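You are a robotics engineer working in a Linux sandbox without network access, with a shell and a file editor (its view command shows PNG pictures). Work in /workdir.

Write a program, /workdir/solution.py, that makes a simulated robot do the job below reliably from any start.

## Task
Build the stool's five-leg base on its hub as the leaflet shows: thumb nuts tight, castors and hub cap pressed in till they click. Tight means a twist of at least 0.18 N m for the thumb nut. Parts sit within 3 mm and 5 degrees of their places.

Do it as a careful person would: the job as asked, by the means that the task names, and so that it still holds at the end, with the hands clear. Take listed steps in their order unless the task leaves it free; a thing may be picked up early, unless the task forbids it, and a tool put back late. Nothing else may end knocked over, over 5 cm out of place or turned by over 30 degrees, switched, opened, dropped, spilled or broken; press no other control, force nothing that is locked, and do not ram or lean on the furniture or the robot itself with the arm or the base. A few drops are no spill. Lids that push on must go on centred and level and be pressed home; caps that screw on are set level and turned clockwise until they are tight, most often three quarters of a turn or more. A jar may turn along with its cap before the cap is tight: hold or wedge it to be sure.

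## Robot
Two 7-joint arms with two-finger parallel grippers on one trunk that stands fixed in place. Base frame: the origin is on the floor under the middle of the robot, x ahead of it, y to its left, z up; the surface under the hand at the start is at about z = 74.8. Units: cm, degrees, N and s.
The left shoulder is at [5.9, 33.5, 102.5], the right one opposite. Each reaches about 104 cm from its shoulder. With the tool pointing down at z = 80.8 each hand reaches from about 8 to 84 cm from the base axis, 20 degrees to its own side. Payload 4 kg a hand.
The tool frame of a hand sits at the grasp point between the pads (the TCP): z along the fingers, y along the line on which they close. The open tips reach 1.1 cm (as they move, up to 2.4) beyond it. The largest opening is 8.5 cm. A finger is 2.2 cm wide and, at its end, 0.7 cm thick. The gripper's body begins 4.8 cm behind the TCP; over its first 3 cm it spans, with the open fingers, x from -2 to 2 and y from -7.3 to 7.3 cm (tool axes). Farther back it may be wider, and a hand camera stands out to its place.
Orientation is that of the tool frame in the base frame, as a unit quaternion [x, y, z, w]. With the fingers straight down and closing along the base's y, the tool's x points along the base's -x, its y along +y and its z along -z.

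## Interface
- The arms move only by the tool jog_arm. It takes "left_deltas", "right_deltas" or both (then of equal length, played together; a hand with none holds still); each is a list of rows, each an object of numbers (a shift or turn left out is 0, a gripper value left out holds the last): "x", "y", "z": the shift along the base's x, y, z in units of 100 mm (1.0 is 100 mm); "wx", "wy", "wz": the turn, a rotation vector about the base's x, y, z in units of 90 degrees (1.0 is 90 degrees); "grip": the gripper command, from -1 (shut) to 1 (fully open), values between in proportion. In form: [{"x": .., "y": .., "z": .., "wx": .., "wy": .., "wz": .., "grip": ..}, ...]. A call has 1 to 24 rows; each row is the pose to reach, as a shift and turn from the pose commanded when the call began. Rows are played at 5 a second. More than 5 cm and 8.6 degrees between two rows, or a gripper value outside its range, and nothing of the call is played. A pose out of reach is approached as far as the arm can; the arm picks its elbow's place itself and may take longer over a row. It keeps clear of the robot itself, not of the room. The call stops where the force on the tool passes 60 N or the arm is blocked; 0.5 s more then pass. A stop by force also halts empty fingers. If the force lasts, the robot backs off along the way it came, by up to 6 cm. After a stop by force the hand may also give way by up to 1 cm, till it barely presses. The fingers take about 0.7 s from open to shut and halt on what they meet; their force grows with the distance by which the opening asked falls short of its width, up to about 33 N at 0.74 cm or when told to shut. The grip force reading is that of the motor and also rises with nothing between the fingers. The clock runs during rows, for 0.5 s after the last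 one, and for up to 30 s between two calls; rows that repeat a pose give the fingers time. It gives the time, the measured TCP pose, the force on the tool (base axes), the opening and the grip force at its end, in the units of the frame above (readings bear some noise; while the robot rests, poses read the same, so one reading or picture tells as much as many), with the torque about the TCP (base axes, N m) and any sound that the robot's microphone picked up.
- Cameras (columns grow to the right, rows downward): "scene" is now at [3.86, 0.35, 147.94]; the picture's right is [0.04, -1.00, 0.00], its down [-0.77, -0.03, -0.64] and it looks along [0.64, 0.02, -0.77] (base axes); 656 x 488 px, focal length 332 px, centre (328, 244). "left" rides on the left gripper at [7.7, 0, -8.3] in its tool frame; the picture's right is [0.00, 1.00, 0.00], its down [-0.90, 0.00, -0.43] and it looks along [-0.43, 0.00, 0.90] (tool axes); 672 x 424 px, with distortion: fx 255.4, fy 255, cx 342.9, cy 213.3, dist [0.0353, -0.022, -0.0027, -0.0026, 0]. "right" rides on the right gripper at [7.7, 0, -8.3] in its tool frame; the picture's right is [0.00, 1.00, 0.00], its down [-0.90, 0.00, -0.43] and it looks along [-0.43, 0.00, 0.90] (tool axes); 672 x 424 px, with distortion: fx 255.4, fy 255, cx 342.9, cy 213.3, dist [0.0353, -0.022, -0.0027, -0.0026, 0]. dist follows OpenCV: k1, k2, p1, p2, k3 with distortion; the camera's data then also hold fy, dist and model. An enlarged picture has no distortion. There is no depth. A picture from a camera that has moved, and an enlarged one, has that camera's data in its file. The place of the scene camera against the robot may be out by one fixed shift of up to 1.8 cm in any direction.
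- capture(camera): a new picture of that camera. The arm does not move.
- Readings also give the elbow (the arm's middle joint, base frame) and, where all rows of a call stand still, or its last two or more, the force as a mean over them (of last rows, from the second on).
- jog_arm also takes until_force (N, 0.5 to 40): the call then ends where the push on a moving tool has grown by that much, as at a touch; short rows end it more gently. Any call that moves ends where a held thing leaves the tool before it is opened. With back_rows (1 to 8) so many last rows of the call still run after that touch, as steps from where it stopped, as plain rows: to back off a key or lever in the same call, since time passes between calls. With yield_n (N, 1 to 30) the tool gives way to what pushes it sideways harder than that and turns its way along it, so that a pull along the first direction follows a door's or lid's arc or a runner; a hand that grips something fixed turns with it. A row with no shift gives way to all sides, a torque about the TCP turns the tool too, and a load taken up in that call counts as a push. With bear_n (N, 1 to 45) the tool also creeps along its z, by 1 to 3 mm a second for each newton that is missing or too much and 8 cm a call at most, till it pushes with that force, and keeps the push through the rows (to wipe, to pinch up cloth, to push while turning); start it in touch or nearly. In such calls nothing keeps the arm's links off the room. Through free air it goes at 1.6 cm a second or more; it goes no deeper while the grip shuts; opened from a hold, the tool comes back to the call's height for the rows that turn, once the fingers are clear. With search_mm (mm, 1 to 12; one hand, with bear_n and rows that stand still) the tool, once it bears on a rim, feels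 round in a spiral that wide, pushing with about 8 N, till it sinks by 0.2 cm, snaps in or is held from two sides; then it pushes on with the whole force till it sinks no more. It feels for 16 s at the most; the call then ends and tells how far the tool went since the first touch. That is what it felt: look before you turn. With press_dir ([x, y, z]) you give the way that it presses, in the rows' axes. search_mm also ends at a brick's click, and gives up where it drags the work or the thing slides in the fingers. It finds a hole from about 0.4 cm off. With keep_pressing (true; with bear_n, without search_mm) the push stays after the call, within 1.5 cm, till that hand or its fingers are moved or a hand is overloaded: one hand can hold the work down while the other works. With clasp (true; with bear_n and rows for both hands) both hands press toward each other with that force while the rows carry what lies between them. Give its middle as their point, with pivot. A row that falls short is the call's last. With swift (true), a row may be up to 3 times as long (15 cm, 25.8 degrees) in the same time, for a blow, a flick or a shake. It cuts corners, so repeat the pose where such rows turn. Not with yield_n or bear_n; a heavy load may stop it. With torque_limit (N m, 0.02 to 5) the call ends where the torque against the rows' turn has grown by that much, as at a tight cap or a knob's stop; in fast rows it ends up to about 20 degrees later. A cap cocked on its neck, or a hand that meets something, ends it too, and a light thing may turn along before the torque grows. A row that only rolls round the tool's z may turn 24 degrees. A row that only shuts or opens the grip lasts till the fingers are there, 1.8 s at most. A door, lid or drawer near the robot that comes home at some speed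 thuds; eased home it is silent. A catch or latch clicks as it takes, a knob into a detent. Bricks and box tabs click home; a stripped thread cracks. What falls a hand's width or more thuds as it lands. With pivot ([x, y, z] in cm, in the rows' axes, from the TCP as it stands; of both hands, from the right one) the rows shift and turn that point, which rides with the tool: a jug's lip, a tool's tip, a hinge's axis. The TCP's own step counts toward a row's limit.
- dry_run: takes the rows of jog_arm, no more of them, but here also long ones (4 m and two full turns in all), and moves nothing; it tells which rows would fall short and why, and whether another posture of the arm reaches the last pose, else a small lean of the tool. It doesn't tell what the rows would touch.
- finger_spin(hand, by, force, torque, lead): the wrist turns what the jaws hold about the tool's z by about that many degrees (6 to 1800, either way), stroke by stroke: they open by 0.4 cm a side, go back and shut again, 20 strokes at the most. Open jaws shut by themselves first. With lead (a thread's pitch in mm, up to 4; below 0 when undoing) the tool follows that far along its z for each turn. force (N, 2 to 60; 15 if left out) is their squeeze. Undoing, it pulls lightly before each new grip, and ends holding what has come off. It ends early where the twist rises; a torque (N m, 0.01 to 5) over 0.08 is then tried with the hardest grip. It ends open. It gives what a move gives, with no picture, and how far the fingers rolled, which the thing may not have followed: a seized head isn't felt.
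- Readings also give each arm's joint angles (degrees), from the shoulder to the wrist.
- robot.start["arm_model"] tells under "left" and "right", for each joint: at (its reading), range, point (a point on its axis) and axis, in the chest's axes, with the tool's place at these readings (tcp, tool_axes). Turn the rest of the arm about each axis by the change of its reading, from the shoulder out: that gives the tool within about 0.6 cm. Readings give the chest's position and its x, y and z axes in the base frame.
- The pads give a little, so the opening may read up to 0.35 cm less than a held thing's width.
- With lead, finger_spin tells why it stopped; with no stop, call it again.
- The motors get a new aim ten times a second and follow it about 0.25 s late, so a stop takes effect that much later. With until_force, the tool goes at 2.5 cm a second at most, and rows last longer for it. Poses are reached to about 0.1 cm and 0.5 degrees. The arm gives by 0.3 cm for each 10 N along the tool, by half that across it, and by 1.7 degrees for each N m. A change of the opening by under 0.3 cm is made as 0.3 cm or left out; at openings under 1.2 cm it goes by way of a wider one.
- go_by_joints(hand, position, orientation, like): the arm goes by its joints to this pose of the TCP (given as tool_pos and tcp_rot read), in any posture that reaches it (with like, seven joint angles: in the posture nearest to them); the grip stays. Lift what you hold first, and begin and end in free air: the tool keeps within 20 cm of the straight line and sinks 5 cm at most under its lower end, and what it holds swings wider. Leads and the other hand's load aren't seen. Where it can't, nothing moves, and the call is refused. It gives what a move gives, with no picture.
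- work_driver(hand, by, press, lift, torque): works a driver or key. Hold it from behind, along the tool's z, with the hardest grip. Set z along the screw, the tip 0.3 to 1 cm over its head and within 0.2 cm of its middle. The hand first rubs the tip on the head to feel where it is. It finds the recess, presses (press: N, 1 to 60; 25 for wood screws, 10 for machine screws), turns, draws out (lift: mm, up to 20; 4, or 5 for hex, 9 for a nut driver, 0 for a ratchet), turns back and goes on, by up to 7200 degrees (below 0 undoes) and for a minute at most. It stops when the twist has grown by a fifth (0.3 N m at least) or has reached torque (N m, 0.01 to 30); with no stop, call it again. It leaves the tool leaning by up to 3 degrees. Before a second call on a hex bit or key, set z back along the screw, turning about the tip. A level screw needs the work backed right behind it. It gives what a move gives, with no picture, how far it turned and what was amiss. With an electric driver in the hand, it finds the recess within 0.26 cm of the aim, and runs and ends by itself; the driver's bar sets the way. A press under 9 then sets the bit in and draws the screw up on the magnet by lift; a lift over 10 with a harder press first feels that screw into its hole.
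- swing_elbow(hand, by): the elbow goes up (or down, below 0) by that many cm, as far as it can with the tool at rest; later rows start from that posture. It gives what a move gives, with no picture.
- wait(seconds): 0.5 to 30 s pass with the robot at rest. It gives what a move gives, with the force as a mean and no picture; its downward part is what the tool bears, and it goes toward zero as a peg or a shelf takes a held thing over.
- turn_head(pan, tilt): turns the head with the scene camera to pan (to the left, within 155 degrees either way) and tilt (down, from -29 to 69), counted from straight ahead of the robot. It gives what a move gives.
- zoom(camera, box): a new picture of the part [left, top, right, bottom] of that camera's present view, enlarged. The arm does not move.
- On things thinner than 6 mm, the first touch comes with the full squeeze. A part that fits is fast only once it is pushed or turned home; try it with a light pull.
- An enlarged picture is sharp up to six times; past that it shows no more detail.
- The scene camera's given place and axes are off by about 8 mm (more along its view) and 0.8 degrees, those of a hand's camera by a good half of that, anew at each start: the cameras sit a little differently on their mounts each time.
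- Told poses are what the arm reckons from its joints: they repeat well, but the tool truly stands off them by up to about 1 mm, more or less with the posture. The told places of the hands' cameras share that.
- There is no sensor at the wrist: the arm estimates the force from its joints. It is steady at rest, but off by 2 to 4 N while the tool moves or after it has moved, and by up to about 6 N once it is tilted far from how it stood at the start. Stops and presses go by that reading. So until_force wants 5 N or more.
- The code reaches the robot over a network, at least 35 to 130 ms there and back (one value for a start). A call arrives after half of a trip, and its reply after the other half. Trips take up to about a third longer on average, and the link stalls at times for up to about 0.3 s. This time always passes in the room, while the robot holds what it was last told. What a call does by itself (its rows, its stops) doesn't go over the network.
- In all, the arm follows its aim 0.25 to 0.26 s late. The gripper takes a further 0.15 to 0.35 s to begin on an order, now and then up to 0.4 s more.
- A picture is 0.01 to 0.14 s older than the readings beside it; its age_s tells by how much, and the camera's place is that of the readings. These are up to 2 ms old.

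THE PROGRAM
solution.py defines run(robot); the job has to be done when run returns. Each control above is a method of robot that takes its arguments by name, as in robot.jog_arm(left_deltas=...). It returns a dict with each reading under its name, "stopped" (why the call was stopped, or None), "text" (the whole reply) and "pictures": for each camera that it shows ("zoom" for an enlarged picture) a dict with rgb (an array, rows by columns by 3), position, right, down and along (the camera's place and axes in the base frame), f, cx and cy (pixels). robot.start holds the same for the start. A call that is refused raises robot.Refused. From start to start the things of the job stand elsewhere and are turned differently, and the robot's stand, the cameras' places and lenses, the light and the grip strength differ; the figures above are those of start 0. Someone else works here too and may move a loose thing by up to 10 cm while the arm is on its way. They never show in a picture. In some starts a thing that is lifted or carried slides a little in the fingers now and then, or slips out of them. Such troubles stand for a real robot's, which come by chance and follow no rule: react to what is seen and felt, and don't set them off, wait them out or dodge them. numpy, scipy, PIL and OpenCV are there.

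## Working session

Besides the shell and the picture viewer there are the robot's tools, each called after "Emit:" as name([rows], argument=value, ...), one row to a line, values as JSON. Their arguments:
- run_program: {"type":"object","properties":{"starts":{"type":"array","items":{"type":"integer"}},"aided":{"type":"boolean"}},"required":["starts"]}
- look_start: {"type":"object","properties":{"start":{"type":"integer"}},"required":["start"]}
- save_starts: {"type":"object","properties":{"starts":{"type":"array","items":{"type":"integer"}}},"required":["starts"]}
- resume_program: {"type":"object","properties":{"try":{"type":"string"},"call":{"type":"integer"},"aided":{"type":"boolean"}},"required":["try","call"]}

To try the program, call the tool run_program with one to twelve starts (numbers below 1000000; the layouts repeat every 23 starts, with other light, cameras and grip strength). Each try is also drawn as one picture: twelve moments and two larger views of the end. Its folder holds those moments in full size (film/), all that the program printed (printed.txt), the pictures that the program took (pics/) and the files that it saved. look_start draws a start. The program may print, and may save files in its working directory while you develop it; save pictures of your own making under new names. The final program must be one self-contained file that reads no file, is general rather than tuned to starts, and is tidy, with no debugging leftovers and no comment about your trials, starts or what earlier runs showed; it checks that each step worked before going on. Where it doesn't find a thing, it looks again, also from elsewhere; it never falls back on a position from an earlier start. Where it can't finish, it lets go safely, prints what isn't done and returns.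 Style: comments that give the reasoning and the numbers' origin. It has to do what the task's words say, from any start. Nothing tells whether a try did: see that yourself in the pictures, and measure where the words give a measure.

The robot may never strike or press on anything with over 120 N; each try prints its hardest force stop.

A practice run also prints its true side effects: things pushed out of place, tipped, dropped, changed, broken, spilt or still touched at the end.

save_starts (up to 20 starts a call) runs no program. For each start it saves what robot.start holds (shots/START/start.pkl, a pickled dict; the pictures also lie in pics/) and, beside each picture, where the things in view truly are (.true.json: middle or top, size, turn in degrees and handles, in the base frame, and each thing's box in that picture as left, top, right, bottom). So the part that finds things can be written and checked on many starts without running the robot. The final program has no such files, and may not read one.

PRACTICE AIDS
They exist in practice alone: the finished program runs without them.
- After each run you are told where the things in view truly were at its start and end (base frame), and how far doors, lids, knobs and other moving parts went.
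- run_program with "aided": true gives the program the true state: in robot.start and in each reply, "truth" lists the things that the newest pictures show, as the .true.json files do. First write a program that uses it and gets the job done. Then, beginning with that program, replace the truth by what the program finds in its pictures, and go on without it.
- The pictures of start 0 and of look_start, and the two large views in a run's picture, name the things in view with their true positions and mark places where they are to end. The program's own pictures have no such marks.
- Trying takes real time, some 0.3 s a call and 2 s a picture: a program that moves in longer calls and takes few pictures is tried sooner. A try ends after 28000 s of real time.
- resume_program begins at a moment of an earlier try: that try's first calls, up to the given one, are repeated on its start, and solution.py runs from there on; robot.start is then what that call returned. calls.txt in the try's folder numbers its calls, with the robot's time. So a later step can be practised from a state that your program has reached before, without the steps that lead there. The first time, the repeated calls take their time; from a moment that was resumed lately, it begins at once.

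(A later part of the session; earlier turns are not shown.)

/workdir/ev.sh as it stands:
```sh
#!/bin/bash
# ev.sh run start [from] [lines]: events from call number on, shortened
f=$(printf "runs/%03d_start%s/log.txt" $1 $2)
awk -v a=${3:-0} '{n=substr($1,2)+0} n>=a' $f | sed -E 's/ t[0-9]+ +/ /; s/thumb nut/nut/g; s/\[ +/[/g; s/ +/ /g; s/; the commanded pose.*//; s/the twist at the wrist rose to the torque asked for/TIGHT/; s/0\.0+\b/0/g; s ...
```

```bash
cd /workdir; tail -qn1 runs/014_start*/log.txt | tr '\n' ';'; echo; echo == 5; n=$(grep -m1 "doesn't sit" runs/014_start5/log.txt | cut -d' ' -f1 | tr -d '#'); ./ev.sh 14 5 $((n-22)) 34 170; echo == 10; ./ev.sh 14 10 170 30 170
```

```text
#926 t2355 end real 1703 s;#307 t475 end real 462 s;#437 t516 end real 564 s;#876 t2217 end real 1637 s;#861 t2249 end real 1490 s;#812 t2167 end real 1479 s;#856 t2254 end real 1531 s;#950 t2502 end real 1748 s;#904 t2370 end real 1679 s;
== 5
#184 refresh 0s new castor[50.7 -8.4 77.4]/90 e0.76; gone castor[46.6 -3.6 77.4]
#184 inspect left castor[50.7 -8.4 77.4]/90 e0.76 -> free[71. 40 76.] c8.9 w4.3+2.0 lean 0/0
#189 TRANSFER left castor[50.7 -8.5 77.4]/90 e0.77 -> free[71. 40 76.] c7.3 w4.3+2.0 lean 0/0
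#190 short row 11 (row 11: joint 7 at its end (1 is at the shoulder); short by 3.1 cm and 125.0 degrees; another posture of the arm reaches the last pose)
#191 TRANSFER left castor[50.7 -8.5 77.4]/90 e0.77 -> free[71. 40 76.] c7.4 w4.3+2.0 lean 0/0
#196 between True e0.83 [-0.03 -0.06 0.12] 0.1 true[0.12 -0.02 0.01]/90
#202 PRINT the castor doesn't sit in the fingers as it should; it goes back to be taken anew
#206 in hand [0 0.31 0.02 2.49 -0.17 -3.54] goal [0 0 0.] true[-0.09 0.04 -0.11]/90
#209 lower True [-0.03 0.16 -0.02 -0.01 0.19 0.12] F [1.3, 0, 1.4]
#213 TRANSFER left castor[50.6 -8.4 77.4]/90 e0.75 -> free[64. 45. 76.] c7.7 w4.3+2.0 lean 0/0
#214 short row 11 (row 11: joint 7 at its end (1 is at the shoulder); short by 3.0 cm and 118.0 degrees; another posture of the arm reaches the last pose)
#215 TRANSFER left castor[50.6 -8.4 77.4]/90 e0.75 -> free[70 42. 76.] c7.8 w4.3+2.0 lean 0/0
#222 between True e0.83 [-0.08 0 0.12] 0.2 true[0.01 0.02 0.01]/90
#228 in hand [0.04 0.32 0.14 3.23 -0.44 -4.55] goal [0 0 0.] true[-0.18 -0.05 -0.11]/90
#231 lower True [-0.04 0.07 -0.09 0.05 -0.4 -0.05] F [0.6, -0.4, 0.8]
#235 inspect right castor[62.2 -8.9 77.4]/90 e0.40 -> free[80 -50 76.] c10.8 w4.3+2.0 lean 30/30
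#242 TRANSFER right castor[62.2 -8.9 77.4]/90 e0.85 -> free[80 -50 76.] c7.7 w4.3+2.0 lean 30/30
#247 between True e0.92 [0.02 0 0.14] 0.3 true[-0.1 -0.09 0.01]/90
#250 take False 6.36
#250 inspect right castor[62.2 -8.9 77.4]/90 e0.85 -> free[80 -50 76.] c9.6 w4.3+2.0 lean 30/30
#251 short row 6 (row 6: joint 7 at its end (1 is at the shoulder); short by 0.1 cm and 9.0 degrees; another posture of the arm reaches the last pose)
#252 short row 6 (row 6: joint 7 at its end (1 is at the shoulder); short by 0.1 cm and 9.0 degrees; another posture of the arm reaches the last pose)
#252 inspect right castor[62.2 -8.9 77.4]/90 e0.85 -> free[80 -50 76.] c11.7 w4.3+2.0 lean 30/30
#256 TRANSFER right castor[62.5 -9.1 77.4]/90 e0.85 -> free[83. -35. 76.] c12.2 w4.3+2.0 lean 30/30
#262 between True e0.90 [0.07 -0.05 0.12] 0.4 true[-0.05 -0.11 0.01]/90
#265 take False 6.32
#265 inspect left castor[62.5 -9.1 77.4]/90 e0.85 -> free[75. 35. 76.] c12.6 w4.3+0.8 lean 15/15
#272 TRANSFER left castor[62.7 -9.1 77.4]/90 e0.86 -> free[78. 15. 76.] c8.3 w4.3+1.3 lean 15/15
#279 between True e0.85 [0.02 -0.05 0.15] 0.5 true[-0.01 -0.12 0.01]/90
#285 in hand [-0.01 -0.31 0.14 -3.85 -2.11 -3.64] goal [0 0 0.] true[0.06 0.23 -0.02]/90
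#288 lower True [-0.02 0.12 0.03 -0.05 -0.17 0.34] F [0.2, -1.5, 1.4]
#292 inspect left leg[67.6 27.4 75.2]/0 e0.43 -> hub[62. 4. 78.] c0.2 w3.0+2.0 lean 0/0
#297 TRANSFER left leg[67.6 27.4 75.2]/0 e0.93 -> hub[62. 4. 78.] c-1.3 w3.0+2.0 lean 0/0
#304 between True e0.93 [0 -0.08 0.09] 0.4 true[-0.04 -0.12 -0.04]/0
== 10
#171 in hand [0.08 0.03 -0.19 0.05 0.08 0.47] goal [0.05 0.01 0 ] true[0.09 -0.01 -0.16]/0
#174 lower True [0.02 -0.03 -0.05 -0.08 0.23 0.49] F [-2.1, -0.1, 6.0]
#178 inspect right castor[67.6 -20.8 76.8]/97 e0.77 -> free[74. -50 76.] c8.3 w4.3+2.0 lean 7/15
#183 TRANSFER right castor[67.5 -21. 76.8]/97 e0.84 -> free[74. -50 76.] c6.8 w4.3+2.0 lean 7/15
#189 between True e0.85 [-0.02 0.12 0.22] 0.3 true[0.11 0.19 0.06]/98
#194 in hand [-0.24 -0.3 0.34 -4.82 -0.99 -6.66] goal [0 0 0.] true[0.18 0.33 0.22]/90
#197 lower True [-0.01 -0.22 0.02 -0.3 0.06 -0.04] F [-1.0, 0.9, -0.1]
#201 inspect left castor[49.8 7.4 77.4]/90 e0.63 -> free[67. 24. 76.] c9.3 w4.3+2.0 lean 0/0
#209 TRANSFER left castor[49.8 7.4 77.4]/90 e0.75 -> free[69. 25. 76.] c6.7 w4.3+2.0 lean 0/0
#215 between True e0.75 [0.02 -0.06 0.13] 0.1 true[-0.02 -0.06 -0.04]/90
#220 in hand [-0.21 -0.28 0.23 -3.58 -0.31 -2.88] goal [0 0 0.] true[0.22 0.25 0.1 ]/90
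#223 lower True [-0.08 -0.13 0.02 -0.09 0.02 0.08] F [-2.3, 1.8, 3.6]
#227 inspect left castor[58.6 -9.2 77.4]/90 e0.71 -> free[65. 47. 76.] c9.6 w4.3+2.0 lean 0/0
#228 short row 3, 4, 5, 6, 7, 8 (row 3: joint 1 at its end (1 is at the shoulder); short by 4.8 cm and 8.0 degrees; another posture of the arm reaches the last pose)
#229 short row 3, 4, 5, 6 (row 3: joint 1 at its end (1 is at the shoulder); short by 4.8 cm and 8.0 degrees; another posture of the arm reaches the last pose)
#229 inspect left castor[58.6 -9.2 77.4]/90 e0.71 -> free[65. 47. 76.] c9.6 w4.3+2.0 lean 0/0
#230 short row 3, 4, 5, 6, 7, 8 (row 3: joint 1 at its end (1 is at the shoulder); short by 4.9 cm and 13.0 degrees; another posture of the arm reaches the last pose)
#231 short row 3, 4, 5, 6 (row 3: joint 1 at its end (1 is at the shoulder); short by 4.9 cm and 13.0 degrees; another posture of the arm reaches the last pose)
#231 inspect left castor[58.6 -9.2 77.4]/90 e0.71 -> free[65. 47. 76.] c9.6 w4.3+2.0 lean 0/0
#232 short row 3, 4, 5, 6, 7, 8 (row 3: joint 1 at its end (1 is at the shoulder); short by 5.8 cm and 20 degrees; another posture of the arm reaches the last pose)
#233 short row 3, 4, 5, 6 (row 3: joint 1 at its end (1 is at the shoulder); short by 5.8 cm and 20 degrees; another posture of the arm reaches the last pose)
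#233 inspect left castor[58.6 -9.2 77.4]/90 e0.71 -> free[66. 45. 76.] c9.8 w4.3+2.0 lean 0/0
#234 short row 3, 4, 5, 6, 7, 8 (row 3: joint 1 at its end (1 is at the shoulder); short by 4.9 cm and 8.0 degrees; another posture of the arm reaches the last pose)
#235 short row 3, 4, 5, 6 (row 3: joint 1 at its end (1 is at the shoulder); short by 4.9 cm and 8.0 degrees; another posture of the arm reaches the last pose)
#235 inspect left castor[58.6 -9.2 77.4]/90 e0.71 -> free[66. 45. 76.] c10 w4.3+2.0 lean 0/0
#236 short row 3, 4, 5, 6, 7, 8 (row 3: joint 1 at its end (1 is at the shoulder); short by 4.8 cm and 12.0 degrees; another posture of the arm reaches the last pose)
#237 short row 3, 4, 5, 6 (row 3: joint 1 at its end (1 is at the shoulder); short by 4.8 cm and 12.0 degrees; another posture of the arm reaches the last pose)
#237 inspect left castor[58.6 -9.2 77.4]/90 e0.71 -> free[74. 47. 76.] c10.9 w4.3+0.8 lean 15/15
#238 short row 3, 4, 5, 6, 7, 8 (row 3: joint 1 at its end (1 is at the shoulder); short by 4.1 cm and 3.0 degrees; another posture of the arm reaches the last pose)
#239 short row 3, 4, 5, 6 (row 3: joint 1 at its end (1 is at the shoulder); short by 4.1 cm and 3.0 degrees; another posture of the arm reaches the last pose)
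```

```bash
cd /workdir && ls && wc -l dev/*.py && cat mk.sh && cat ev.sh
```

```text
__pycache__
dev
ev.sh
mk.sh
mont.py
pics
runs
sh.py
shots
solution.py
start0
tmp
    57 dev/fit0.py
    30 dev/k0.py
    85 dev/lab.py
    36 dev/models0.py
    14 dev/p00_head.py
   182 dev/p10_geometry.py
   139 dev/p20_shapes.py
   214 dev/p30_vision.py
   364 dev/p40_scene.py
   264 dev/p50_robot.py
   317 dev/p60_planner.py
   392 dev/p70_job.py
    32 dev/v0.py
    40 dev/x0.py
    36 dev/x1.py
    45 dev/x2.py
    94 dev/z_log.py
  2341 total
#!/bin/bash
# mk.sh [final]
cd /workdir; cat dev/p[0-9][0-9]_*.py > solution.py
[ "$1" == final ] || cat dev/z_log.py >> solution.py
python -m py_compile solution.py && wc -l solution.py; python -m pyflakes solution.py 2>/dev/null | head
#!/bin/bash
# ev.sh run start [from] [lines]: events from call number on, shortened
f=$(printf "runs/%03d_start%s/log.txt" $1 $2)
awk -v a=${3:-0} '{n=substr($1,2)+0} n>=a' $f | sed -E 's/ t[0-9]+ +/ /; s/thumb nut/nut/g; s/\[ +/[/g; s/ +/ /g; s/; the commanded pose.*//; s/the twist at the wrist rose to the torque asked for/TIGHT/; s/0\.0+\b/0/g; s/-?0\. /0 /g' | head -${4:-40} | cut -c1-${5:-190}
```

```bash
cd /workdir && cat dev/p00_head.py dev/p10_geometry.py dev/p20_shapes.py
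```

```text
"""Builds the five-leg base of a stool on its hub: legs, clamp ring, thumb nuts, castors, hub cap."""

import collections
import copy
import functools
import itertools

import cv2
import numpy as np
from scipy import ndimage
from scipy.linalg import block_diag
from scipy.spatial.transform import Rotation


# ----------------------------------------------------------------------------------------------
# Poses and meshes. Lengths are in cm and angles in degrees; a pose is a 4 x 4 matrix.
# ----------------------------------------------------------------------------------------------

EX, EY, EZ = np.eye(3)


def unit(v):
    return v / (np.linalg.norm(v, axis=-1, keepdims=True) + 1e-12)


def angle_between(a, b):
    return np.degrees(np.arccos(np.clip(np.sum(unit(a) * unit(b), -1), -1, 1)))


def heading(v):
    return np.degrees(np.arctan2(v[..., 1], v[..., 0]))


def wrapped(angle, period=360):
    return (angle + period / 2) % period - period / 2


def pose(position=(0, 0, 0), rotation=np.eye(3)):
    """One pose, or a stack of them from stacks of positions and rotation matrices."""
    position, rotation = np.asarray(position, float), np.asarray(rotation, float)
    T = np.zeros(np.broadcast_shapes(position.shape[:-1], rotation.shape[:-2]) + (4, 4))
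    T[..., :3, :3], T[..., :3, 3], T[..., 3, 3] = rotation, position, 1
    return T


def shift(x=0.0, y=0.0, z=0.0):
    return pose((x, y, z))


def turn(axis, degrees):
    vector = np.asarray(axis, float) * np.asarray(degrees, float)[..., None]
    return pose(rotation=Rotation.from_rotvec(vector, degrees=True).as_matrix())


def nudge(step):
    """The pose of six numbers: a shift and a rotation vector."""
    step = np.asarray(step, float)
    return pose(step[..., :3], Rotation.from_rotvec(step[..., 3:], degrees=True).as_matrix())


def step_of(T):
    """The inverse of nudge."""
    return np.concatenate([T[..., :3, 3], Rotation.from_matrix(T[..., :3, :3]).as_rotvec(degrees=True)], -1)


def swing(a, b):
    """The shortest turn that takes direction a to direction b."""
    axis = np.cross(a, b)
    if np.linalg.norm(axis) < 1e-9:
        axis = np.cross(a, EX if abs(a[0]) < 0.9 else EY)
    return turn(unit(axis), angle_between(a, b))


def are_near(poses, T, length, degrees):
    """Whether a pose, or each of a stack, is within so many cm and degrees of T."""
    trace = np.sum(poses[..., :3, :3] * T[:3, :3], (-1, -2))
    return (np.linalg.norm(poses[..., :3, 3] - T[:3, 3], axis=-1) < length) & (trace > 1 + 2 * np.cos(np.radians(degrees)))


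def inverse(T):
    return np.linalg.inv(T)


def carried(T, points):
    """Points (n x 3) moved by a pose, or by each of a stack of poses."""
    points = np.asarray(points, float)
    if points.ndim == 1:
        return T[..., :3, :3] @ points + T[..., :3, 3]
    return points @ np.swapaxes(T[..., :3, :3], -1, -2) + T[..., None, :3, 3]


# The paints that things have. The gripper and the room around the table may have any colour.
# A piece of a mesh is a pair: flat quads (n x 4 x 3), and their paints.
BLACK, DARK, GREY, STEEL, RED, BRASS, BLUE, WOOD, TABLE, PAPER, GRIPPER, ROOM = range(12)


def lathe(profile, paint, sides=40, arc=(0, 360), at=np.eye(4)):
    """A profile of (radius, height) points, running upward on the outside, swept round z."""
    angles = np.radians(np.linspace(*arc, sides + 1))
    r, z = np.array(profile, float).T
    v = np.stack([np.outer(r, np.cos(angles)), np.outer(r, np.sin(angles)), np.outer(z, np.ones(sides + 1))], -1)
    quads = np.stack([v[:-1, :-1], v[:-1, 1:], v[1:, 1:], v[1:, :-1]], 2).reshape(-1, 4, 3)
    paints = np.repeat(np.broadcast_to(paint, len(r) - 1), sides)
    if arc[1] - arc[0] < 360 and profile[0] == profile[-1]:
        quads, paints = np.concatenate([quads, [v[:4, 0], v[3::-1, -1]]]), np.append(paints, paints[:2])
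    return carried(at, quads), paints


def rod(radius, low, high, paint, sides=20, at=np.eye(4)):
    return lathe([(0, low), (radius, low), (radius, high), (0, high)], paint, sides, at=at)


def prism(outline, low, high, paint, at=np.eye(4)):
    """An anticlockwise outline, each point of it visible from its middle, drawn out along z."""
    a = np.array(outline, float)
    b, middle = np.roll(a, -1, 0), np.broadcast_to(a.mean(0), a.shape)
    a0, b0, m0, a1, b1, m1 = (np.column_stack([p, np.full(len(a), z)]) for z in (low, high) for p in (a, b, middle))
    quads = np.concatenate([np.stack(q, 1) for q in ((a0, b0, b1, a1), (m1, m1, a1, b1), (m0, m0, b0, a0))])
    return carried(at, quads), np.full(len(quads), paint)


def block(x, y, z, paint, at=np.eye(4)):
    """A box, given by its ranges along the three axes."""
    (x0, x1), (y0, y1) = sorted(x), sorted(y)
    return prism([(x0, y0), (x1, y0), (x1, y1), (x0, y1)], *sorted(z), paint, at)


class Shape:
    """A painted mesh, with points along those of its edges that can show in a picture."""

    def __init__(self, pieces, spacing=0.3):
        self.quads = np.concatenate([quads for quads, _ in pieces])
        self.paints = np.concatenate([paints for _, paints in pieces])
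        q = self.quads
        self.normals = unit(np.cross(q[:, 2] - q[:, 0], q[:, 3] - q[:, 1]))
        corners, index = np.unique(q.reshape(-1, 3).round(4) + 0.0, axis=0, return_inverse=True)
        self.corners = corners
        self.middle = (corners.min(0) + corners.max(0)) / 2
        self.radius = np.linalg.norm(corners - self.middle, axis=1).max()
        owner = {(a, b): (face, k) for face, quad in enumerate(index.reshape(-1, 4).tolist())
                 for k, (a, b) in enumerate(zip(quad, quad[1:] + quad[:1])) if a != b}
        edges = np.array([(face, k, owner[b, a][0]) for (a, b), (face, k) in owner.items()
                          if (b, a) in owner and face < owner[b, a][0]])
        one, k, other = edges.T
        bend = angle_between(self.normals[one], self.normals[other])
        keep = (bend > 1) | (self.paints[one] != self.paints[other])
        one, k, other, bend = one[keep], k[keep], other[keep], bend[keep]
        start, end = q[one, k], q[one, (k + 1) % 4]
        count = np.maximum(1, np.linalg.norm(end - start, axis=1) // spacing).astype(int)
        which = np.repeat(np.arange(len(one)), count)
        share = np.concatenate([(np.arange(n) + 0.5) / n for n in count])[:, None]
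        self.edge_points = start[which] + share * (end - start)[which]
        self.edge_spans = ((end - start) / count[:, None])[which]
        self.edge_faces = np.column_stack([one, other])[which]
        # Inside the outline an edge shows where the paint changes, and at a sharp bend in bare metal.
        paints = self.paints[self.edge_faces]
        self.edge_shows = (paints[:, 0] != paints[:, 1]) | ((paints[:, 0] == STEEL) & (bend[which] > 60))

    def cast(self, eye, rays):
        """For rays from the eye (in the shape's frame): how many ray lengths to the first face, and that face."""
        q = self.quads - eye
        plane = np.sum(q[:, 0] * self.normals, 1)
        front = np.flatnonzero(plane < 0)
        depth, face = np.full(len(rays), np.inf), np.full(len(rays), -1)
        walls = unit(np.cross(q[front], np.roll(q[front], -1, 1))).transpose(1, 2, 0).astype(np.float32)
        ways = unit(rays).astype(np.float32)
        inside = ways @ walls[0] <= 1e-6
        for wall in walls[1:]:
            inside &= ways @ wall <= 1e-6
        ray, hit = np.divmod(np.flatnonzero(inside), max(1, len(front)))
        hit = front[hit]
        far = plane[hit] / np.minimum(np.sum(rays[ray] * self.normals[hit], 1), -1e-9)
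        order = np.argsort(-far)
        depth[ray[order]], face[ray[order]] = far[order], hit[order]
        return depth, face

    def outline(self, eye, count):
        """About so many of the edge points that the eye sees.

        Gives the points, a way outward at each, the length of edge that each stands for, and the paints
        on the inner and outer side. The outer paint is -1 where the shape ends.
        """
        sight = self.edge_points - eye
        facing = -np.einsum("nij,nj->ni", self.normals[self.edge_faces], unit(sight))
        rim = (facing[:, 0] > 0) != (facing[:, 1] > 0)
        shown = np.flatnonzero(rim | (self.edge_shows & (facing.min(1) > 0.12)))
        index = shown[np.linspace(0, len(shown) - 1, min(count, len(shown))).astype(int)]
        sight = sight[index]
        # The first face lies to the left of the edge's way, so this points away from the face that is seen.
        near = (facing[index, 0] <= 0).astype(int)
        across = np.cross(unit(sight), self.edge_spans[index]) * (1 - 2 * near)[:, None]
        outward, length = unit(across), np.linalg.norm(across, axis=1) * len(shown) / len(index)
        depth, face = self.cast(eye, sight + 0.03 * outward)
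        seen = depth > 1 - 0.15 / np.linalg.norm(sight, axis=1)
        inner, outer = self.paints[self.edge_faces[index, near]], np.where(face < 0, -1, self.paints[face])
        return self.edge_points[index][seen], outward[seen], length[seen], inner[seen], outer[seen]


# ----------------------------------------------------------------------------------------------
# The things of the job. Their sizes were measured in enlarged pictures of the hand cameras.
# ----------------------------------------------------------------------------------------------

FIFTHS = turn(EZ, 72.0 * np.arange(5))
HUB_HEIGHT = 3.6  # of the hub's disc over the table
STUD_CIRCLE, STUD_TOP, TUBE_TOP = 5.2, 3.7, 3.95
LEG_LENGTH, LEG_HEIGHT = 12.8, 2.4  # from hole to hole, and upright
RING_PLATE = 0.4
STEM_OFFSET, STEM_COLLAR, STEM_LENGTH = 1.7, 2.85, 1.92
CAP_PLUG = 0.87
RAIL_TOP = 3.26
RAIL_HOLES = pose([(7.5 * k, 0, RAIL_TOP) for k in range(-2, 3)])


def stand_pieces():
    """The hub on its jig. The origin is on top of the disc, and x points to a stud."""
    floor = 1.2 - HUB_HEIGHT
    corner = [(15.78 + 3 * np.cos(a), 3 * np.sin(a), 0) for a in np.radians([-36, -18, 0, 18, 36])]
    hub = [(0, -0.4), (7.05, -0.4), (7.05, 0), (2.36, 0), (2.36, TUBE_TOP), (1.93, TUBE_TOP), (1.93, 0), (0, 0)]
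    pieces = [lathe(hub, STEEL), prism(carried(FIFTHS, corner).reshape(-1, 3)[:, :2], -HUB_HEIGHT, floor, WOOD)]
    for at in FIFTHS:
        pieces += [rod(0.29, 0, STUD_TOP, STEEL, 10, at @ shift(STUD_CIRCLE)),
                   block((14.9, 16.33), (-1.67, 1.67), (floor, 0), WOOD, at)]
        for side in (1, -1):
            pieces += [block((4.6, 6.58), (1.69 * side, 1.9 * side), (0, 0.97), STEEL, at),
                       block((14.9, 16.33), (1.4 * side, 1.73 * side), (0, 0.9), WOOD, at)]
    return pieces


def kit_pieces():
    """The kit's board, with a rail that has holes for castors, two bars for the ring, and pins for nuts."""
    pieces = [block((-17.8, 18.2), (-20, 3.3), (0, 0.8), WOOD), block((-16.3, 16.7), (-1.5, 1.5), (0.8, RAIL_TOP), WOOD)]
    pieces += [rod(0.6, 1, RAIL_TOP + 0.01, BLACK, 14, shift(*hole[:2, 3])) for hole in RAIL_HOLES]
    pieces += [block((x - 0.5, x + 0.5), (-19, -7), (0.8, 1.6), WOOD) for x in (-13.8, -5.8)]
    pins = [(1.6, -9), (7.7, -9), (13.9, -9), (1.6, -16), (7.7, -16)]
    return pieces + [rod(0.25, 0.8, 1.4, WOOD, 6, shift(x, y)) for x, y in pins]


def leaflet_pieces():
    """A card that leans back. Its face is cut into strips, so that the height map follows its slope."""
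    side = [(z, 0) for z in np.linspace(0, 30.4, 17)] + [(30.4, 0.3), (0, 0.3)]
    at = shift(z=0.15) @ turn(EY, 30) @ pose(rotation=np.array([EZ, EX, EY]).T)
    return [prism(side, -21.2, 21.2, PAPER, at)]


def leg_pieces():
    """The origin is at the bottom of the small hole, x points to the tip, and the ribs are up."""
    end = [(1.6 * np.cos(a), 1.6 * np.sin(a)) for a in np.radians(np.linspace(90, 270, 13))]
    pockets = [[(1.62, 1.2), (1.62, -1.29), (2.96, -1.24)], [(1.88, 1.28), (3.27, -1.22), (4.58, 1.17)],
               [(3.57, -1.21), (6.18, -1.09), (4.92, 1.16)], [(5.25, 1.14), (6.55, -1.15), (7.8, 1.02)],
               [(6.95, -1.06), (9.38, -0.95), (8.2, 1.1)], [(8.63, 0.99), (9.85, -1.05), (11.0, 0.88)],
               [(10.32, -0.9), (11.38, -0.86), (11.38, 0.87)]]
    top = LEG_HEIGHT - 0.1, LEG_HEIGHT + 0.01
    return [prism(end + [(1.6, -1.6), (11.8, -1.14), (11.8, 1.14), (1.6, 1.6)], 0, LEG_HEIGHT, DARK),
            rod(1.35, 0, LEG_HEIGHT, DARK, 24, shift(LEG_LENGTH)),
            rod(0.345, -0.01, top[1], BLACK, 12), rod(0.575, *top, BLACK, 12, shift(LEG_LENGTH)),
            *(prism(pocket, *top, BLACK) for pocket in pockets)]


def ring_pieces():
    """The origin is under the middle, and x points to a hole. Open sheets leave the holes free."""
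    t = RING_PLATE
    pieces = [lathe([(5.65, 0), (6.8, 0), (6.8, t), (5.65, t)], STEEL, 60),
              lathe([(4.75, t), (2.86, t), (2.86, 1.2), (2.45, 1.2), (2.45, 0), (4.75, 0)], STEEL, 40)]
    for at in FIFTHS:
        pieces += [lathe([(0.95, t), (0.36, t), (0.36, 0), (0.95, 0)], STEEL, 16, at=at @ shift(STUD_CIRCLE)),
                   lathe([(5.7, t), (4.7, t)], STEEL, 6, (6, 66), at), lathe([(4.7, 0), (5.7, 0)], STEEL, 6, (6, 66), at)]
    return pieces


def nut_pieces():
    """The origin is under the brass sleeve. The ten shallow lobes of the knob are replaced by their mean radius."""
    return [lathe([(0, 0), (0.68, 0), (0.68, 1.19), (1.325, 1.19), (1.325, 2.4), (0, 2.4)], [BRASS, BRASS, RED, RED, RED], 44)]


def castor_pieces():
    """The origin is in the middle of the twin wheel, y along its axle; the stem points down, at x < 0."""
    axle = turn(EX, -90)
    half = [(1.77, 0.46), (2.0, 0.46), (2.0, 1.9), (1.92, 2.08), (1.74, 2.16), (1.475, 2.16), (0, 2.2)]
    paints = [GREY] * 5 + [DARK]
    tip = -STEM_COLLAR - STEM_LENGTH
    stem = [(0, tip), (0.445, tip), (0.545, tip + 0.12), (0.545, -STEM_COLLAR), (0.83, -STEM_COLLAR),
            (0.83, -2.56), (0.83, 0.04), (0, 0.04)]
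    hood = [(2.05, -2.07), (2.3, -2.07), (2.3, 2.07), (2.05, 2.07), (2.05, -2.07)]
    return [lathe([(r, -y) for r, y in half[::-1]] + half, paints[::-1] + [DARK] + paints, 28, at=axle),
            lathe(hood, DARK, 14, (5.7, 174.3), axle),
            lathe(stem, [STEEL] * 5 + [DARK] * 2, 16, at=shift(-STEM_OFFSET))]


def cap_pieces():
    """The origin is under the plug."""
    return [lathe([(0, 0), (1.85, 0), (1.85, CAP_PLUG), (2.35, CAP_PLUG), (2.35, 1.65), (2.15, 1.8), (0, 1.8)], BLUE, 32)]


def finger_joint(opening):
    """A finger swings on a link of 5.715 cm: where that link ends (y, z in the tool frame), and its angle."""
    angle = np.arcsin(opening / 11.43 - 0.094)
    return np.array([1.27 + 5.715 * np.sin(angle), 5.715 * np.cos(angle) - 7.72]), angle


def fingertip(opening):
    """How far the fingers reach beyond the TCP: 1.07 when open, 2.4 when shut."""
    return finger_joint(opening)[0][1] + 4.45


def finger_pieces(opening):
    """Both fingers with their links, drawn in the plane in which they swing."""
    joint, angle = finger_joint(opening)
    pad, tip = opening / 2, fingertip(opening)
    outer = joint + (1.79, -0.65)
    knuckle = np.array([3.06, -8.37]) + 3.17 * np.array([np.sin(angle + 0.99), np.cos(angle + 0.99)])

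    def link(a, b, half):
        along = unit(b - a) * half
        across = np.array([-along[1], along[0]])
        return [a - along - across, b + along - across, b + along + across, a - along + across]

    plates = [([(pad, tip - 3.75), (pad + 0.75, tip - 3.75), (pad + 0.75, tip), (pad, tip)], 1.1),
              ([joint + (-0.6, -0.5), outer + (0.5, -0.5), outer + (0.5, 0.5), (pad + 1.5, tip - 2.3),
                (pad + 0.75, tip - 1.7), (pad + 0.2, tip - 3.75)], 1.35),
              (link(np.array([1.27, -7.72]), joint, 0.55), 1.95),
              (link(knuckle, outer, 0.55), 1.35), (link(np.array([3.06, -8.37]), knuckle, 0.6), 1.35)]
    plane = pose(rotation=np.array([EY, EZ, EX]).T)
    return [prism(outline, -half, half, GRIPPER, turn(EZ, side) @ plane) for outline, half in plates for side in (0, 180)]


def body_pieces():
    """The gripper's body, the hand camera on its bracket, and the wrist."""
    return [block((-2, 2), (-3.8, 3.8), (-9, -6.2), GRIPPER), rod(3.9, -14.5, -8, GRIPPER, 12),
            block((3, 9.6), (-2.4, 2.4), (-12.5, -8.6), GRIPPER), rod(4.6, -33, -14.5, GRIPPER, 12),
            block((3, 8.5), (-4.8, 4.8), (-19, -14), GRIPPER)]


@functools.lru_cache(None)
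def gripper_shape(opening):
    return Shape(finger_pieces(opening) + body_pieces())
```

```bash
cd /workdir && cat dev/p50_robot.py
```

```text
# ----------------------------------------------------------------------------------------------
# The arms
# ----------------------------------------------------------------------------------------------

SHOULDER = np.array([5.9, 33.5, 102.5])  # the left one, from the task's text
UPPER_ARM, FOREARM, HAND = 42.1, 31.4, 31.0  # from the arm's model; the hand runs from the wrist to the TCP
HAND_CAMERA, HAND_CAMERA_WAY = np.array([7.7, 0, -8.3]), np.array([-0.43, 0, 0.9])  # in the tool frame, from the task's text
GIVE = 0.03  # cm per N along the tool, from the task's text
HOVER = 8.0  # this far back along the fingers, the hand camera has the grasp point in the middle of its picture

Posture = collections.namedtuple("Posture", "stretch bend twist roll azimuth room")


class Setback(Exception):
    """A step went otherwise than planned."""


def tool_pose(coordinates):
    """The tool's pose from seven numbers: position, lean from upright as a rotation vector, and the camera's heading."""
    coordinates = np.asarray(coordinates, float)
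    return nudge(coordinates[..., :6]) @ turn(EZ, coordinates[..., 6]) @ turn(EX, 180)


def tool_coordinates(T):
    lean = swing(-EZ, T[:3, 2])
    return np.array([*T[:3, 3], *step_of(lean)[3:], heading((inverse(lean) @ T)[:3, 0])])


def lean_of(T):
    return angle_between(T[..., :3, 2], -EZ)


def in_steps(corners, length, degrees=7.5):
    """Tool poses along straight lines through these coordinates, the first left out, at most so far apart."""
    steps = []
    for a, b in zip(corners, corners[1:]):
        turning = np.linalg.norm((b - a)[3:6]) + abs((b - a)[6])
        count = int(max(np.linalg.norm((b - a)[:3]) / length, turning / degrees)) + 1
        steps.extend(np.linspace(a, b, count + 1)[1:])
    return tool_pose(steps)


@functools.lru_cache(None)
def gripper_points(closed, opened):
    """Points on the fingers, as they stand at both openings, and points on the rest of the hand."""
    def thinned(pieces, spacing):
        shape = Shape(pieces, spacing)
        points = np.vstack([pieces[0][0].reshape(-1, 3), pieces[1][0].reshape(-1, 3), shape.corners, shape.edge_points])
        return points[np.unique(np.round(points / spacing), axis=0, return_index=True)[1]]

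    return np.vstack([thinned(finger_pieces(opening), 0.7) for opening in {closed, opened}]), thinned(body_pieces(), 2.0)


def headroom(heights, T, closed, opened, margin):
    """How far the gripper stays above the map at tool poses T, with the margin to the sides."""
    fingers, body = gripper_points(round(closed, 1), round(opened, 1))
    return -np.maximum(heights.rise(carried(T, fingers), margin).max(-1), heights.rise(carried(T, body), 1.0).max(-1) + 0.6)


class Link:
    """Passes calls to the robot and keeps its newest readings."""

    def __init__(self, robot):
        self.robot, self.readings, self.sounds = robot, robot.start, []

    def call(self, control, **arguments):
        try:
            reply = getattr(self.robot, control)(**arguments)
        except self.robot.Refused as refusal:
            raise Setback(f"{control} was refused: {refusal}") from refusal
        if "left_tool_pos" in reply:
            self.readings = reply
        self.sounds.append(str(reply.get("heard", "")))
        return reply

    def has_clicked(self):
        return any("snap" in sound or "click" in sound for sound in self.sounds)

    def picture(self, camera, boxes, **known):
        """A whole picture, and enlarged parts of it. boxes(picture) gives their corners in pixels."""
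        picture = Picture(camera, self.call("capture", camera=camera.name)["pictures"][camera.name], **known)
        size = np.array(picture.tiles[0][1].shape[1::-1], float)
        for low, high in boxes(picture):
            # A zoom keeps the picture's proportions, and shows no more detail beyond six times.
            half = size / 2 * np.clip(np.max((high - low) / size), 1 / 6, 0.9)
            middle = np.clip((low + high) / 2, half, size - half)
            reply = self.call("zoom", camera=camera.name, box=[*map(float, middle - half), *map(float, middle + half)])
            picture.add(reply["pictures"]["zoom"])
        return picture


class Arm:
    def __init__(self, link, name):
        self.link, self.name, self.camera = link, name, Camera(name)
        self.side = 1 if name == "left" else -1
        self.shoulder = SHOULDER * (1, self.side, 1)
        self.gripping = False
        self.offset = np.zeros(3)  # makes the told places of the two arms agree
        # Beside the table and out of the head's view of it, with the last joint well inside its range.
        self.parking = tool_pose([28, 60 * self.side, 104, 0, 0, 0, -10 * self.side])

    def reading(self, what):
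        return self.link.readings[f"{self.name}_{what}"]

    @property
    def tool(self):
        return pose(self.reading("tool_pos") + self.offset, Rotation.from_quat(self.reading("tcp_rot")).as_matrix())

    @property
    def opening(self):
        return self.reading("grip_width")

    @property
    def holds_something(self):
        return self.gripping and self.opening > 1.8

    def posture(self, T):
        """How the arm would stand for these tool poses, with its elbow up and, as it likes it, a little outward."""
        x, z = T[..., :3, 0], T[..., :3, 2]
        line = T[..., :3, 3] - HAND * z - self.shoulder
        stretch, along = np.linalg.norm(line, axis=-1, keepdims=True), unit(line)
        up = unit(EZ - along * along[..., 2:])
        foot = (UPPER_ARM ** 2 - FOREARM ** 2 + stretch ** 2) / (2 * stretch)
        aside = unit(up + 0.15 * self.side * np.cross(up, along))
        elbow = foot * along + np.sqrt(np.maximum(UPPER_ARM ** 2 - foot ** 2, 1)) * aside
        forearm = line - elbow
        hinge = unit(np.cross(forearm, z))
        roll = np.degrees(np.arctan2(np.sum(x * hinge, -1), np.sum(x * np.cross(z, hinge), -1)))
        twist = angle_between(hinge, np.cross(elbow, forearm))
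        # The wrist's room is its distance from the line between the shoulders.
        wrist = line + self.shoulder
        room = np.hypot(wrist[..., 0] - SHOULDER[0], np.maximum(np.abs(wrist[..., 1]) - SHOULDER[1], 0))
        return Posture(stretch[..., 0], angle_between(forearm, z), twist, roll, heading(line), room)

    def strain(self, T):
        """A cost that grows toward the ends of the joints' ranges, and is infinite beyond them."""
        p = self.posture(T)
        # Each entry: a value, where it begins to be awkward, and where it ends. The hard ends keep a little
        # inside the arm's model: elbow 2 to 145 degrees, wrist bend 117, last joint 175.
        ranges = [(p.stretch, 66, 72.3), (-p.stretch, -33, -25.3), (p.bend, 95, 112), (p.twist, 60, 140),
                  (np.abs(p.roll), 110, 150), (-p.room, -17, -9)]
        shares = np.array([np.maximum(0, (value - easy) / (end - easy)) for value, easy, end in ranges])
        return np.where(shares.max(0) > 1, np.inf, (shares ** 2).sum(0) + np.maximum(0, 25 - p.bend) / 25)

    def route(self, start, target, heights, load=np.zeros((0, 3)), roll=None):
        """The corners of a way that lifts the gripper and its load just enough to clear everything."""
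        a, b = tool_coordinates(start), tool_coordinates(target)
        # The last joint can't pass its stop, so the hand may have to turn the long way round.
        now, then = self.posture(start), self.posture(target)
        expected = then.roll - (now.roll if roll is None else roll) + wrapped(then.azimuth - now.azimuth)
        b[6] = a[6] + expected + wrapped(b[6] - a[6] - expected)
        count = int(max(np.linalg.norm((b - a)[:3]) / 2.5, np.linalg.norm((b - a)[3:]) / 7)) + 1
        line = np.linspace(a, b, count + 1)
        if count > 1:
            points = carried(tool_pose(line), np.vstack([*gripper_points(4.0, 8.5), load]))
            rise = heights.rise(points, 1.6)
            # The wall is no thing to go over. Any loose thing that isn't on the map is under 6 cm high.
            rise = np.maximum(np.where(rise < 50, rise, 0) + 1.5, heights.table_height + 6 - points[..., 2])
            need = ndimage.maximum_filter1d(line[:, 2] + rise.max(1), 3)
            line[:, 2] = np.maximum(line[:, 2], np.minimum(np.maximum.accumulate(need), np.maximum.accumulate(need[::-1])[::-1]))
        corners = np.vstack([a, line, b])
        return corners[np.append(True, np.abs(np.diff(corners, axis=0)).max(1) > 0)]

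    @property
    def roll(self):
        return -self.side * self.reading("joint angles")[6]

    def rows(self, start, poses):
        shifts = (poses[:, :3, 3] - start[:3, 3]) / 10
        turns = step_of(poses @ inverse(start))[:, 3:] / 90
        return [dict(zip(("x", "y", "z", "wx", "wy", "wz"), map(float, row))) for row in np.hstack([shifts, turns])]

    def jog(self, rows, **options):
        reply = self.link.call("jog_arm", **{f"{self.name}_deltas": rows}, **options)
        if "left the tool" in (reply["stopped"] or ""):
            self.gripping = False
            raise Setback("a part slipped out of the fingers")
        return reply

    def play(self, poses, **options):
        """Moves through the poses, and tells whether that went to the end."""
        start = self.tool
        # 23 rows turn by less than half a turn, so that their rotation vectors don't jump.
        for part in np.array_split(poses, (len(poses) + 22) // 23):
            if self.jog(self.rows(start, part), **options)["stopped"]:
                return False
            start = part[-1]
        return True

    def is_at(self, target, length, degrees):
        return bool(are_near(self.tool, target, length, degrees))

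    def move(self, target, step=1.5, **options):
        """Goes straight to a pose nearby, and tells whether it got there."""
        a, b = tool_coordinates(self.tool), tool_coordinates(target)
        b[6] = a[6] + wrapped(b[6] - a[6])
        return self.play(in_steps([a, b], step, 5), **options) and self.is_at(target, 0.5, 3)

    def move_exactly(self, target):
        """A second move takes out what the first one has left over."""
        return self.move(target) and (self.is_at(target, 0.025, 0.2) or self.move(target))

    def travel(self, target, heights, load=np.zeros((0, 3))):
        corners = self.route(self.tool, target, heights, load, self.roll)
        if len(corners) > 1 and not (self.play(in_steps(corners, 3.0)) and self.is_at(target, 0.7, 3)):
            raise Setback(f"the {self.name} arm fell short of a pose")

    def can_follow(self, targets, heights):
        """Asks the robot whether it would reach these poses one after the other."""
        corners = [tool_coordinates(self.tool)]
        for k, target in enumerate(targets):
            route = self.route(targets[k - 1] if k else self.tool, target, heights, roll=None if k else self.roll)
            route[:, 6] += 360 * np.round((corners[-1][6] - route[0, 6]) / 360)
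            corners.extend(route[np.unique(np.linspace(0, len(route) - 1, 7).round().astype(int))[1:]])
        rows = self.rows(self.tool, tool_pose(corners[1:]))
        return not any("short" in key for key in self.link.call("dry_run", **{f"{self.name}_deltas": rows}))

    def push(self, force, **options):
        """Presses down, and then takes the push off again."""
        self.jog([{}] * (1 if options else 7), bear_n=force, press_dir=[0, 0, -1], **options)
        self.jog([{"z": GIVE * float(np.clip(self.reading("force")[2], 0, force)) / 10}])

    def grip(self, opening):
        """Sets the fingers' opening; 0 is the hardest grip."""
        self.gripping = opening == 0
        self.jog([{"grip": float(min(opening / 4.25 - 1, 1))}])

    def look(self, scene, point, radius):
        """A picture from where the hand is, with what lies within the radius of the point enlarged."""
        def boxes(picture):
            middle = picture.pixels(picture.slopes(point))
            half = picture.tiles[0][0]["f"] * radius / np.linalg.norm(point - picture.eye)
            return [(middle - half, middle + half)]

        gripper = gripper_shape(round(self.opening, 1)), self.tool
        picture = self.link.picture(self.camera, boxes, offset=self.offset, gripper=gripper)
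        picture.set_balance(scene)
        return picture

    def viewpoints(self, point, distance, heights):
        """Tool poses in reach and in free air from which the camera looks at the point, with their strains."""
        leans = np.vstack([np.zeros(3)] + [carried(turn(EZ, np.arange(0.0, 360, 45)), lean * EX) for lean in (20, 35)])
        poses = tool_pose([[*point, *lean, yaw] for lean in leans for yaw in range(0, 360, 30)])
        poses = poses @ pose(-HAND_CAMERA - distance * HAND_CAMERA_WAY)
        strain = self.strain(poses) + lean_of(poses) / 40
        good = np.isfinite(strain) & (headroom(heights, poses, 8.5, 8.5, 1.6) > 3)
        return poses[good], strain[good]

    def park(self, heights):
        if self.is_at(self.parking, 1, 5):
            return
        try:
            self.travel(self.parking, heights)
        except Setback:
            # The arm has wound itself into an odd posture; these are the joint angles of the usual one.
            self.move(shift(z=max(0, heights.table_height + 30 - self.tool[2, 3])) @ self.tool)
            self.link.call("go_by_joints", hand=self.name, position=self.parking[:3, 3].tolist(),
                           orientation=Rotation.from_matrix(self.parking[:3, :3]).as_quat().tolist(),
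                           like=[-50, 6, 0, 101, 0, 73, 61])
        if abs(self.reading("joint angles")[4]) > 8:
            # The elbow drifts outward as the arm works, and the planner counts on it being up.
            self.link.call("swing_elbow", hand=self.name, by=15)
```

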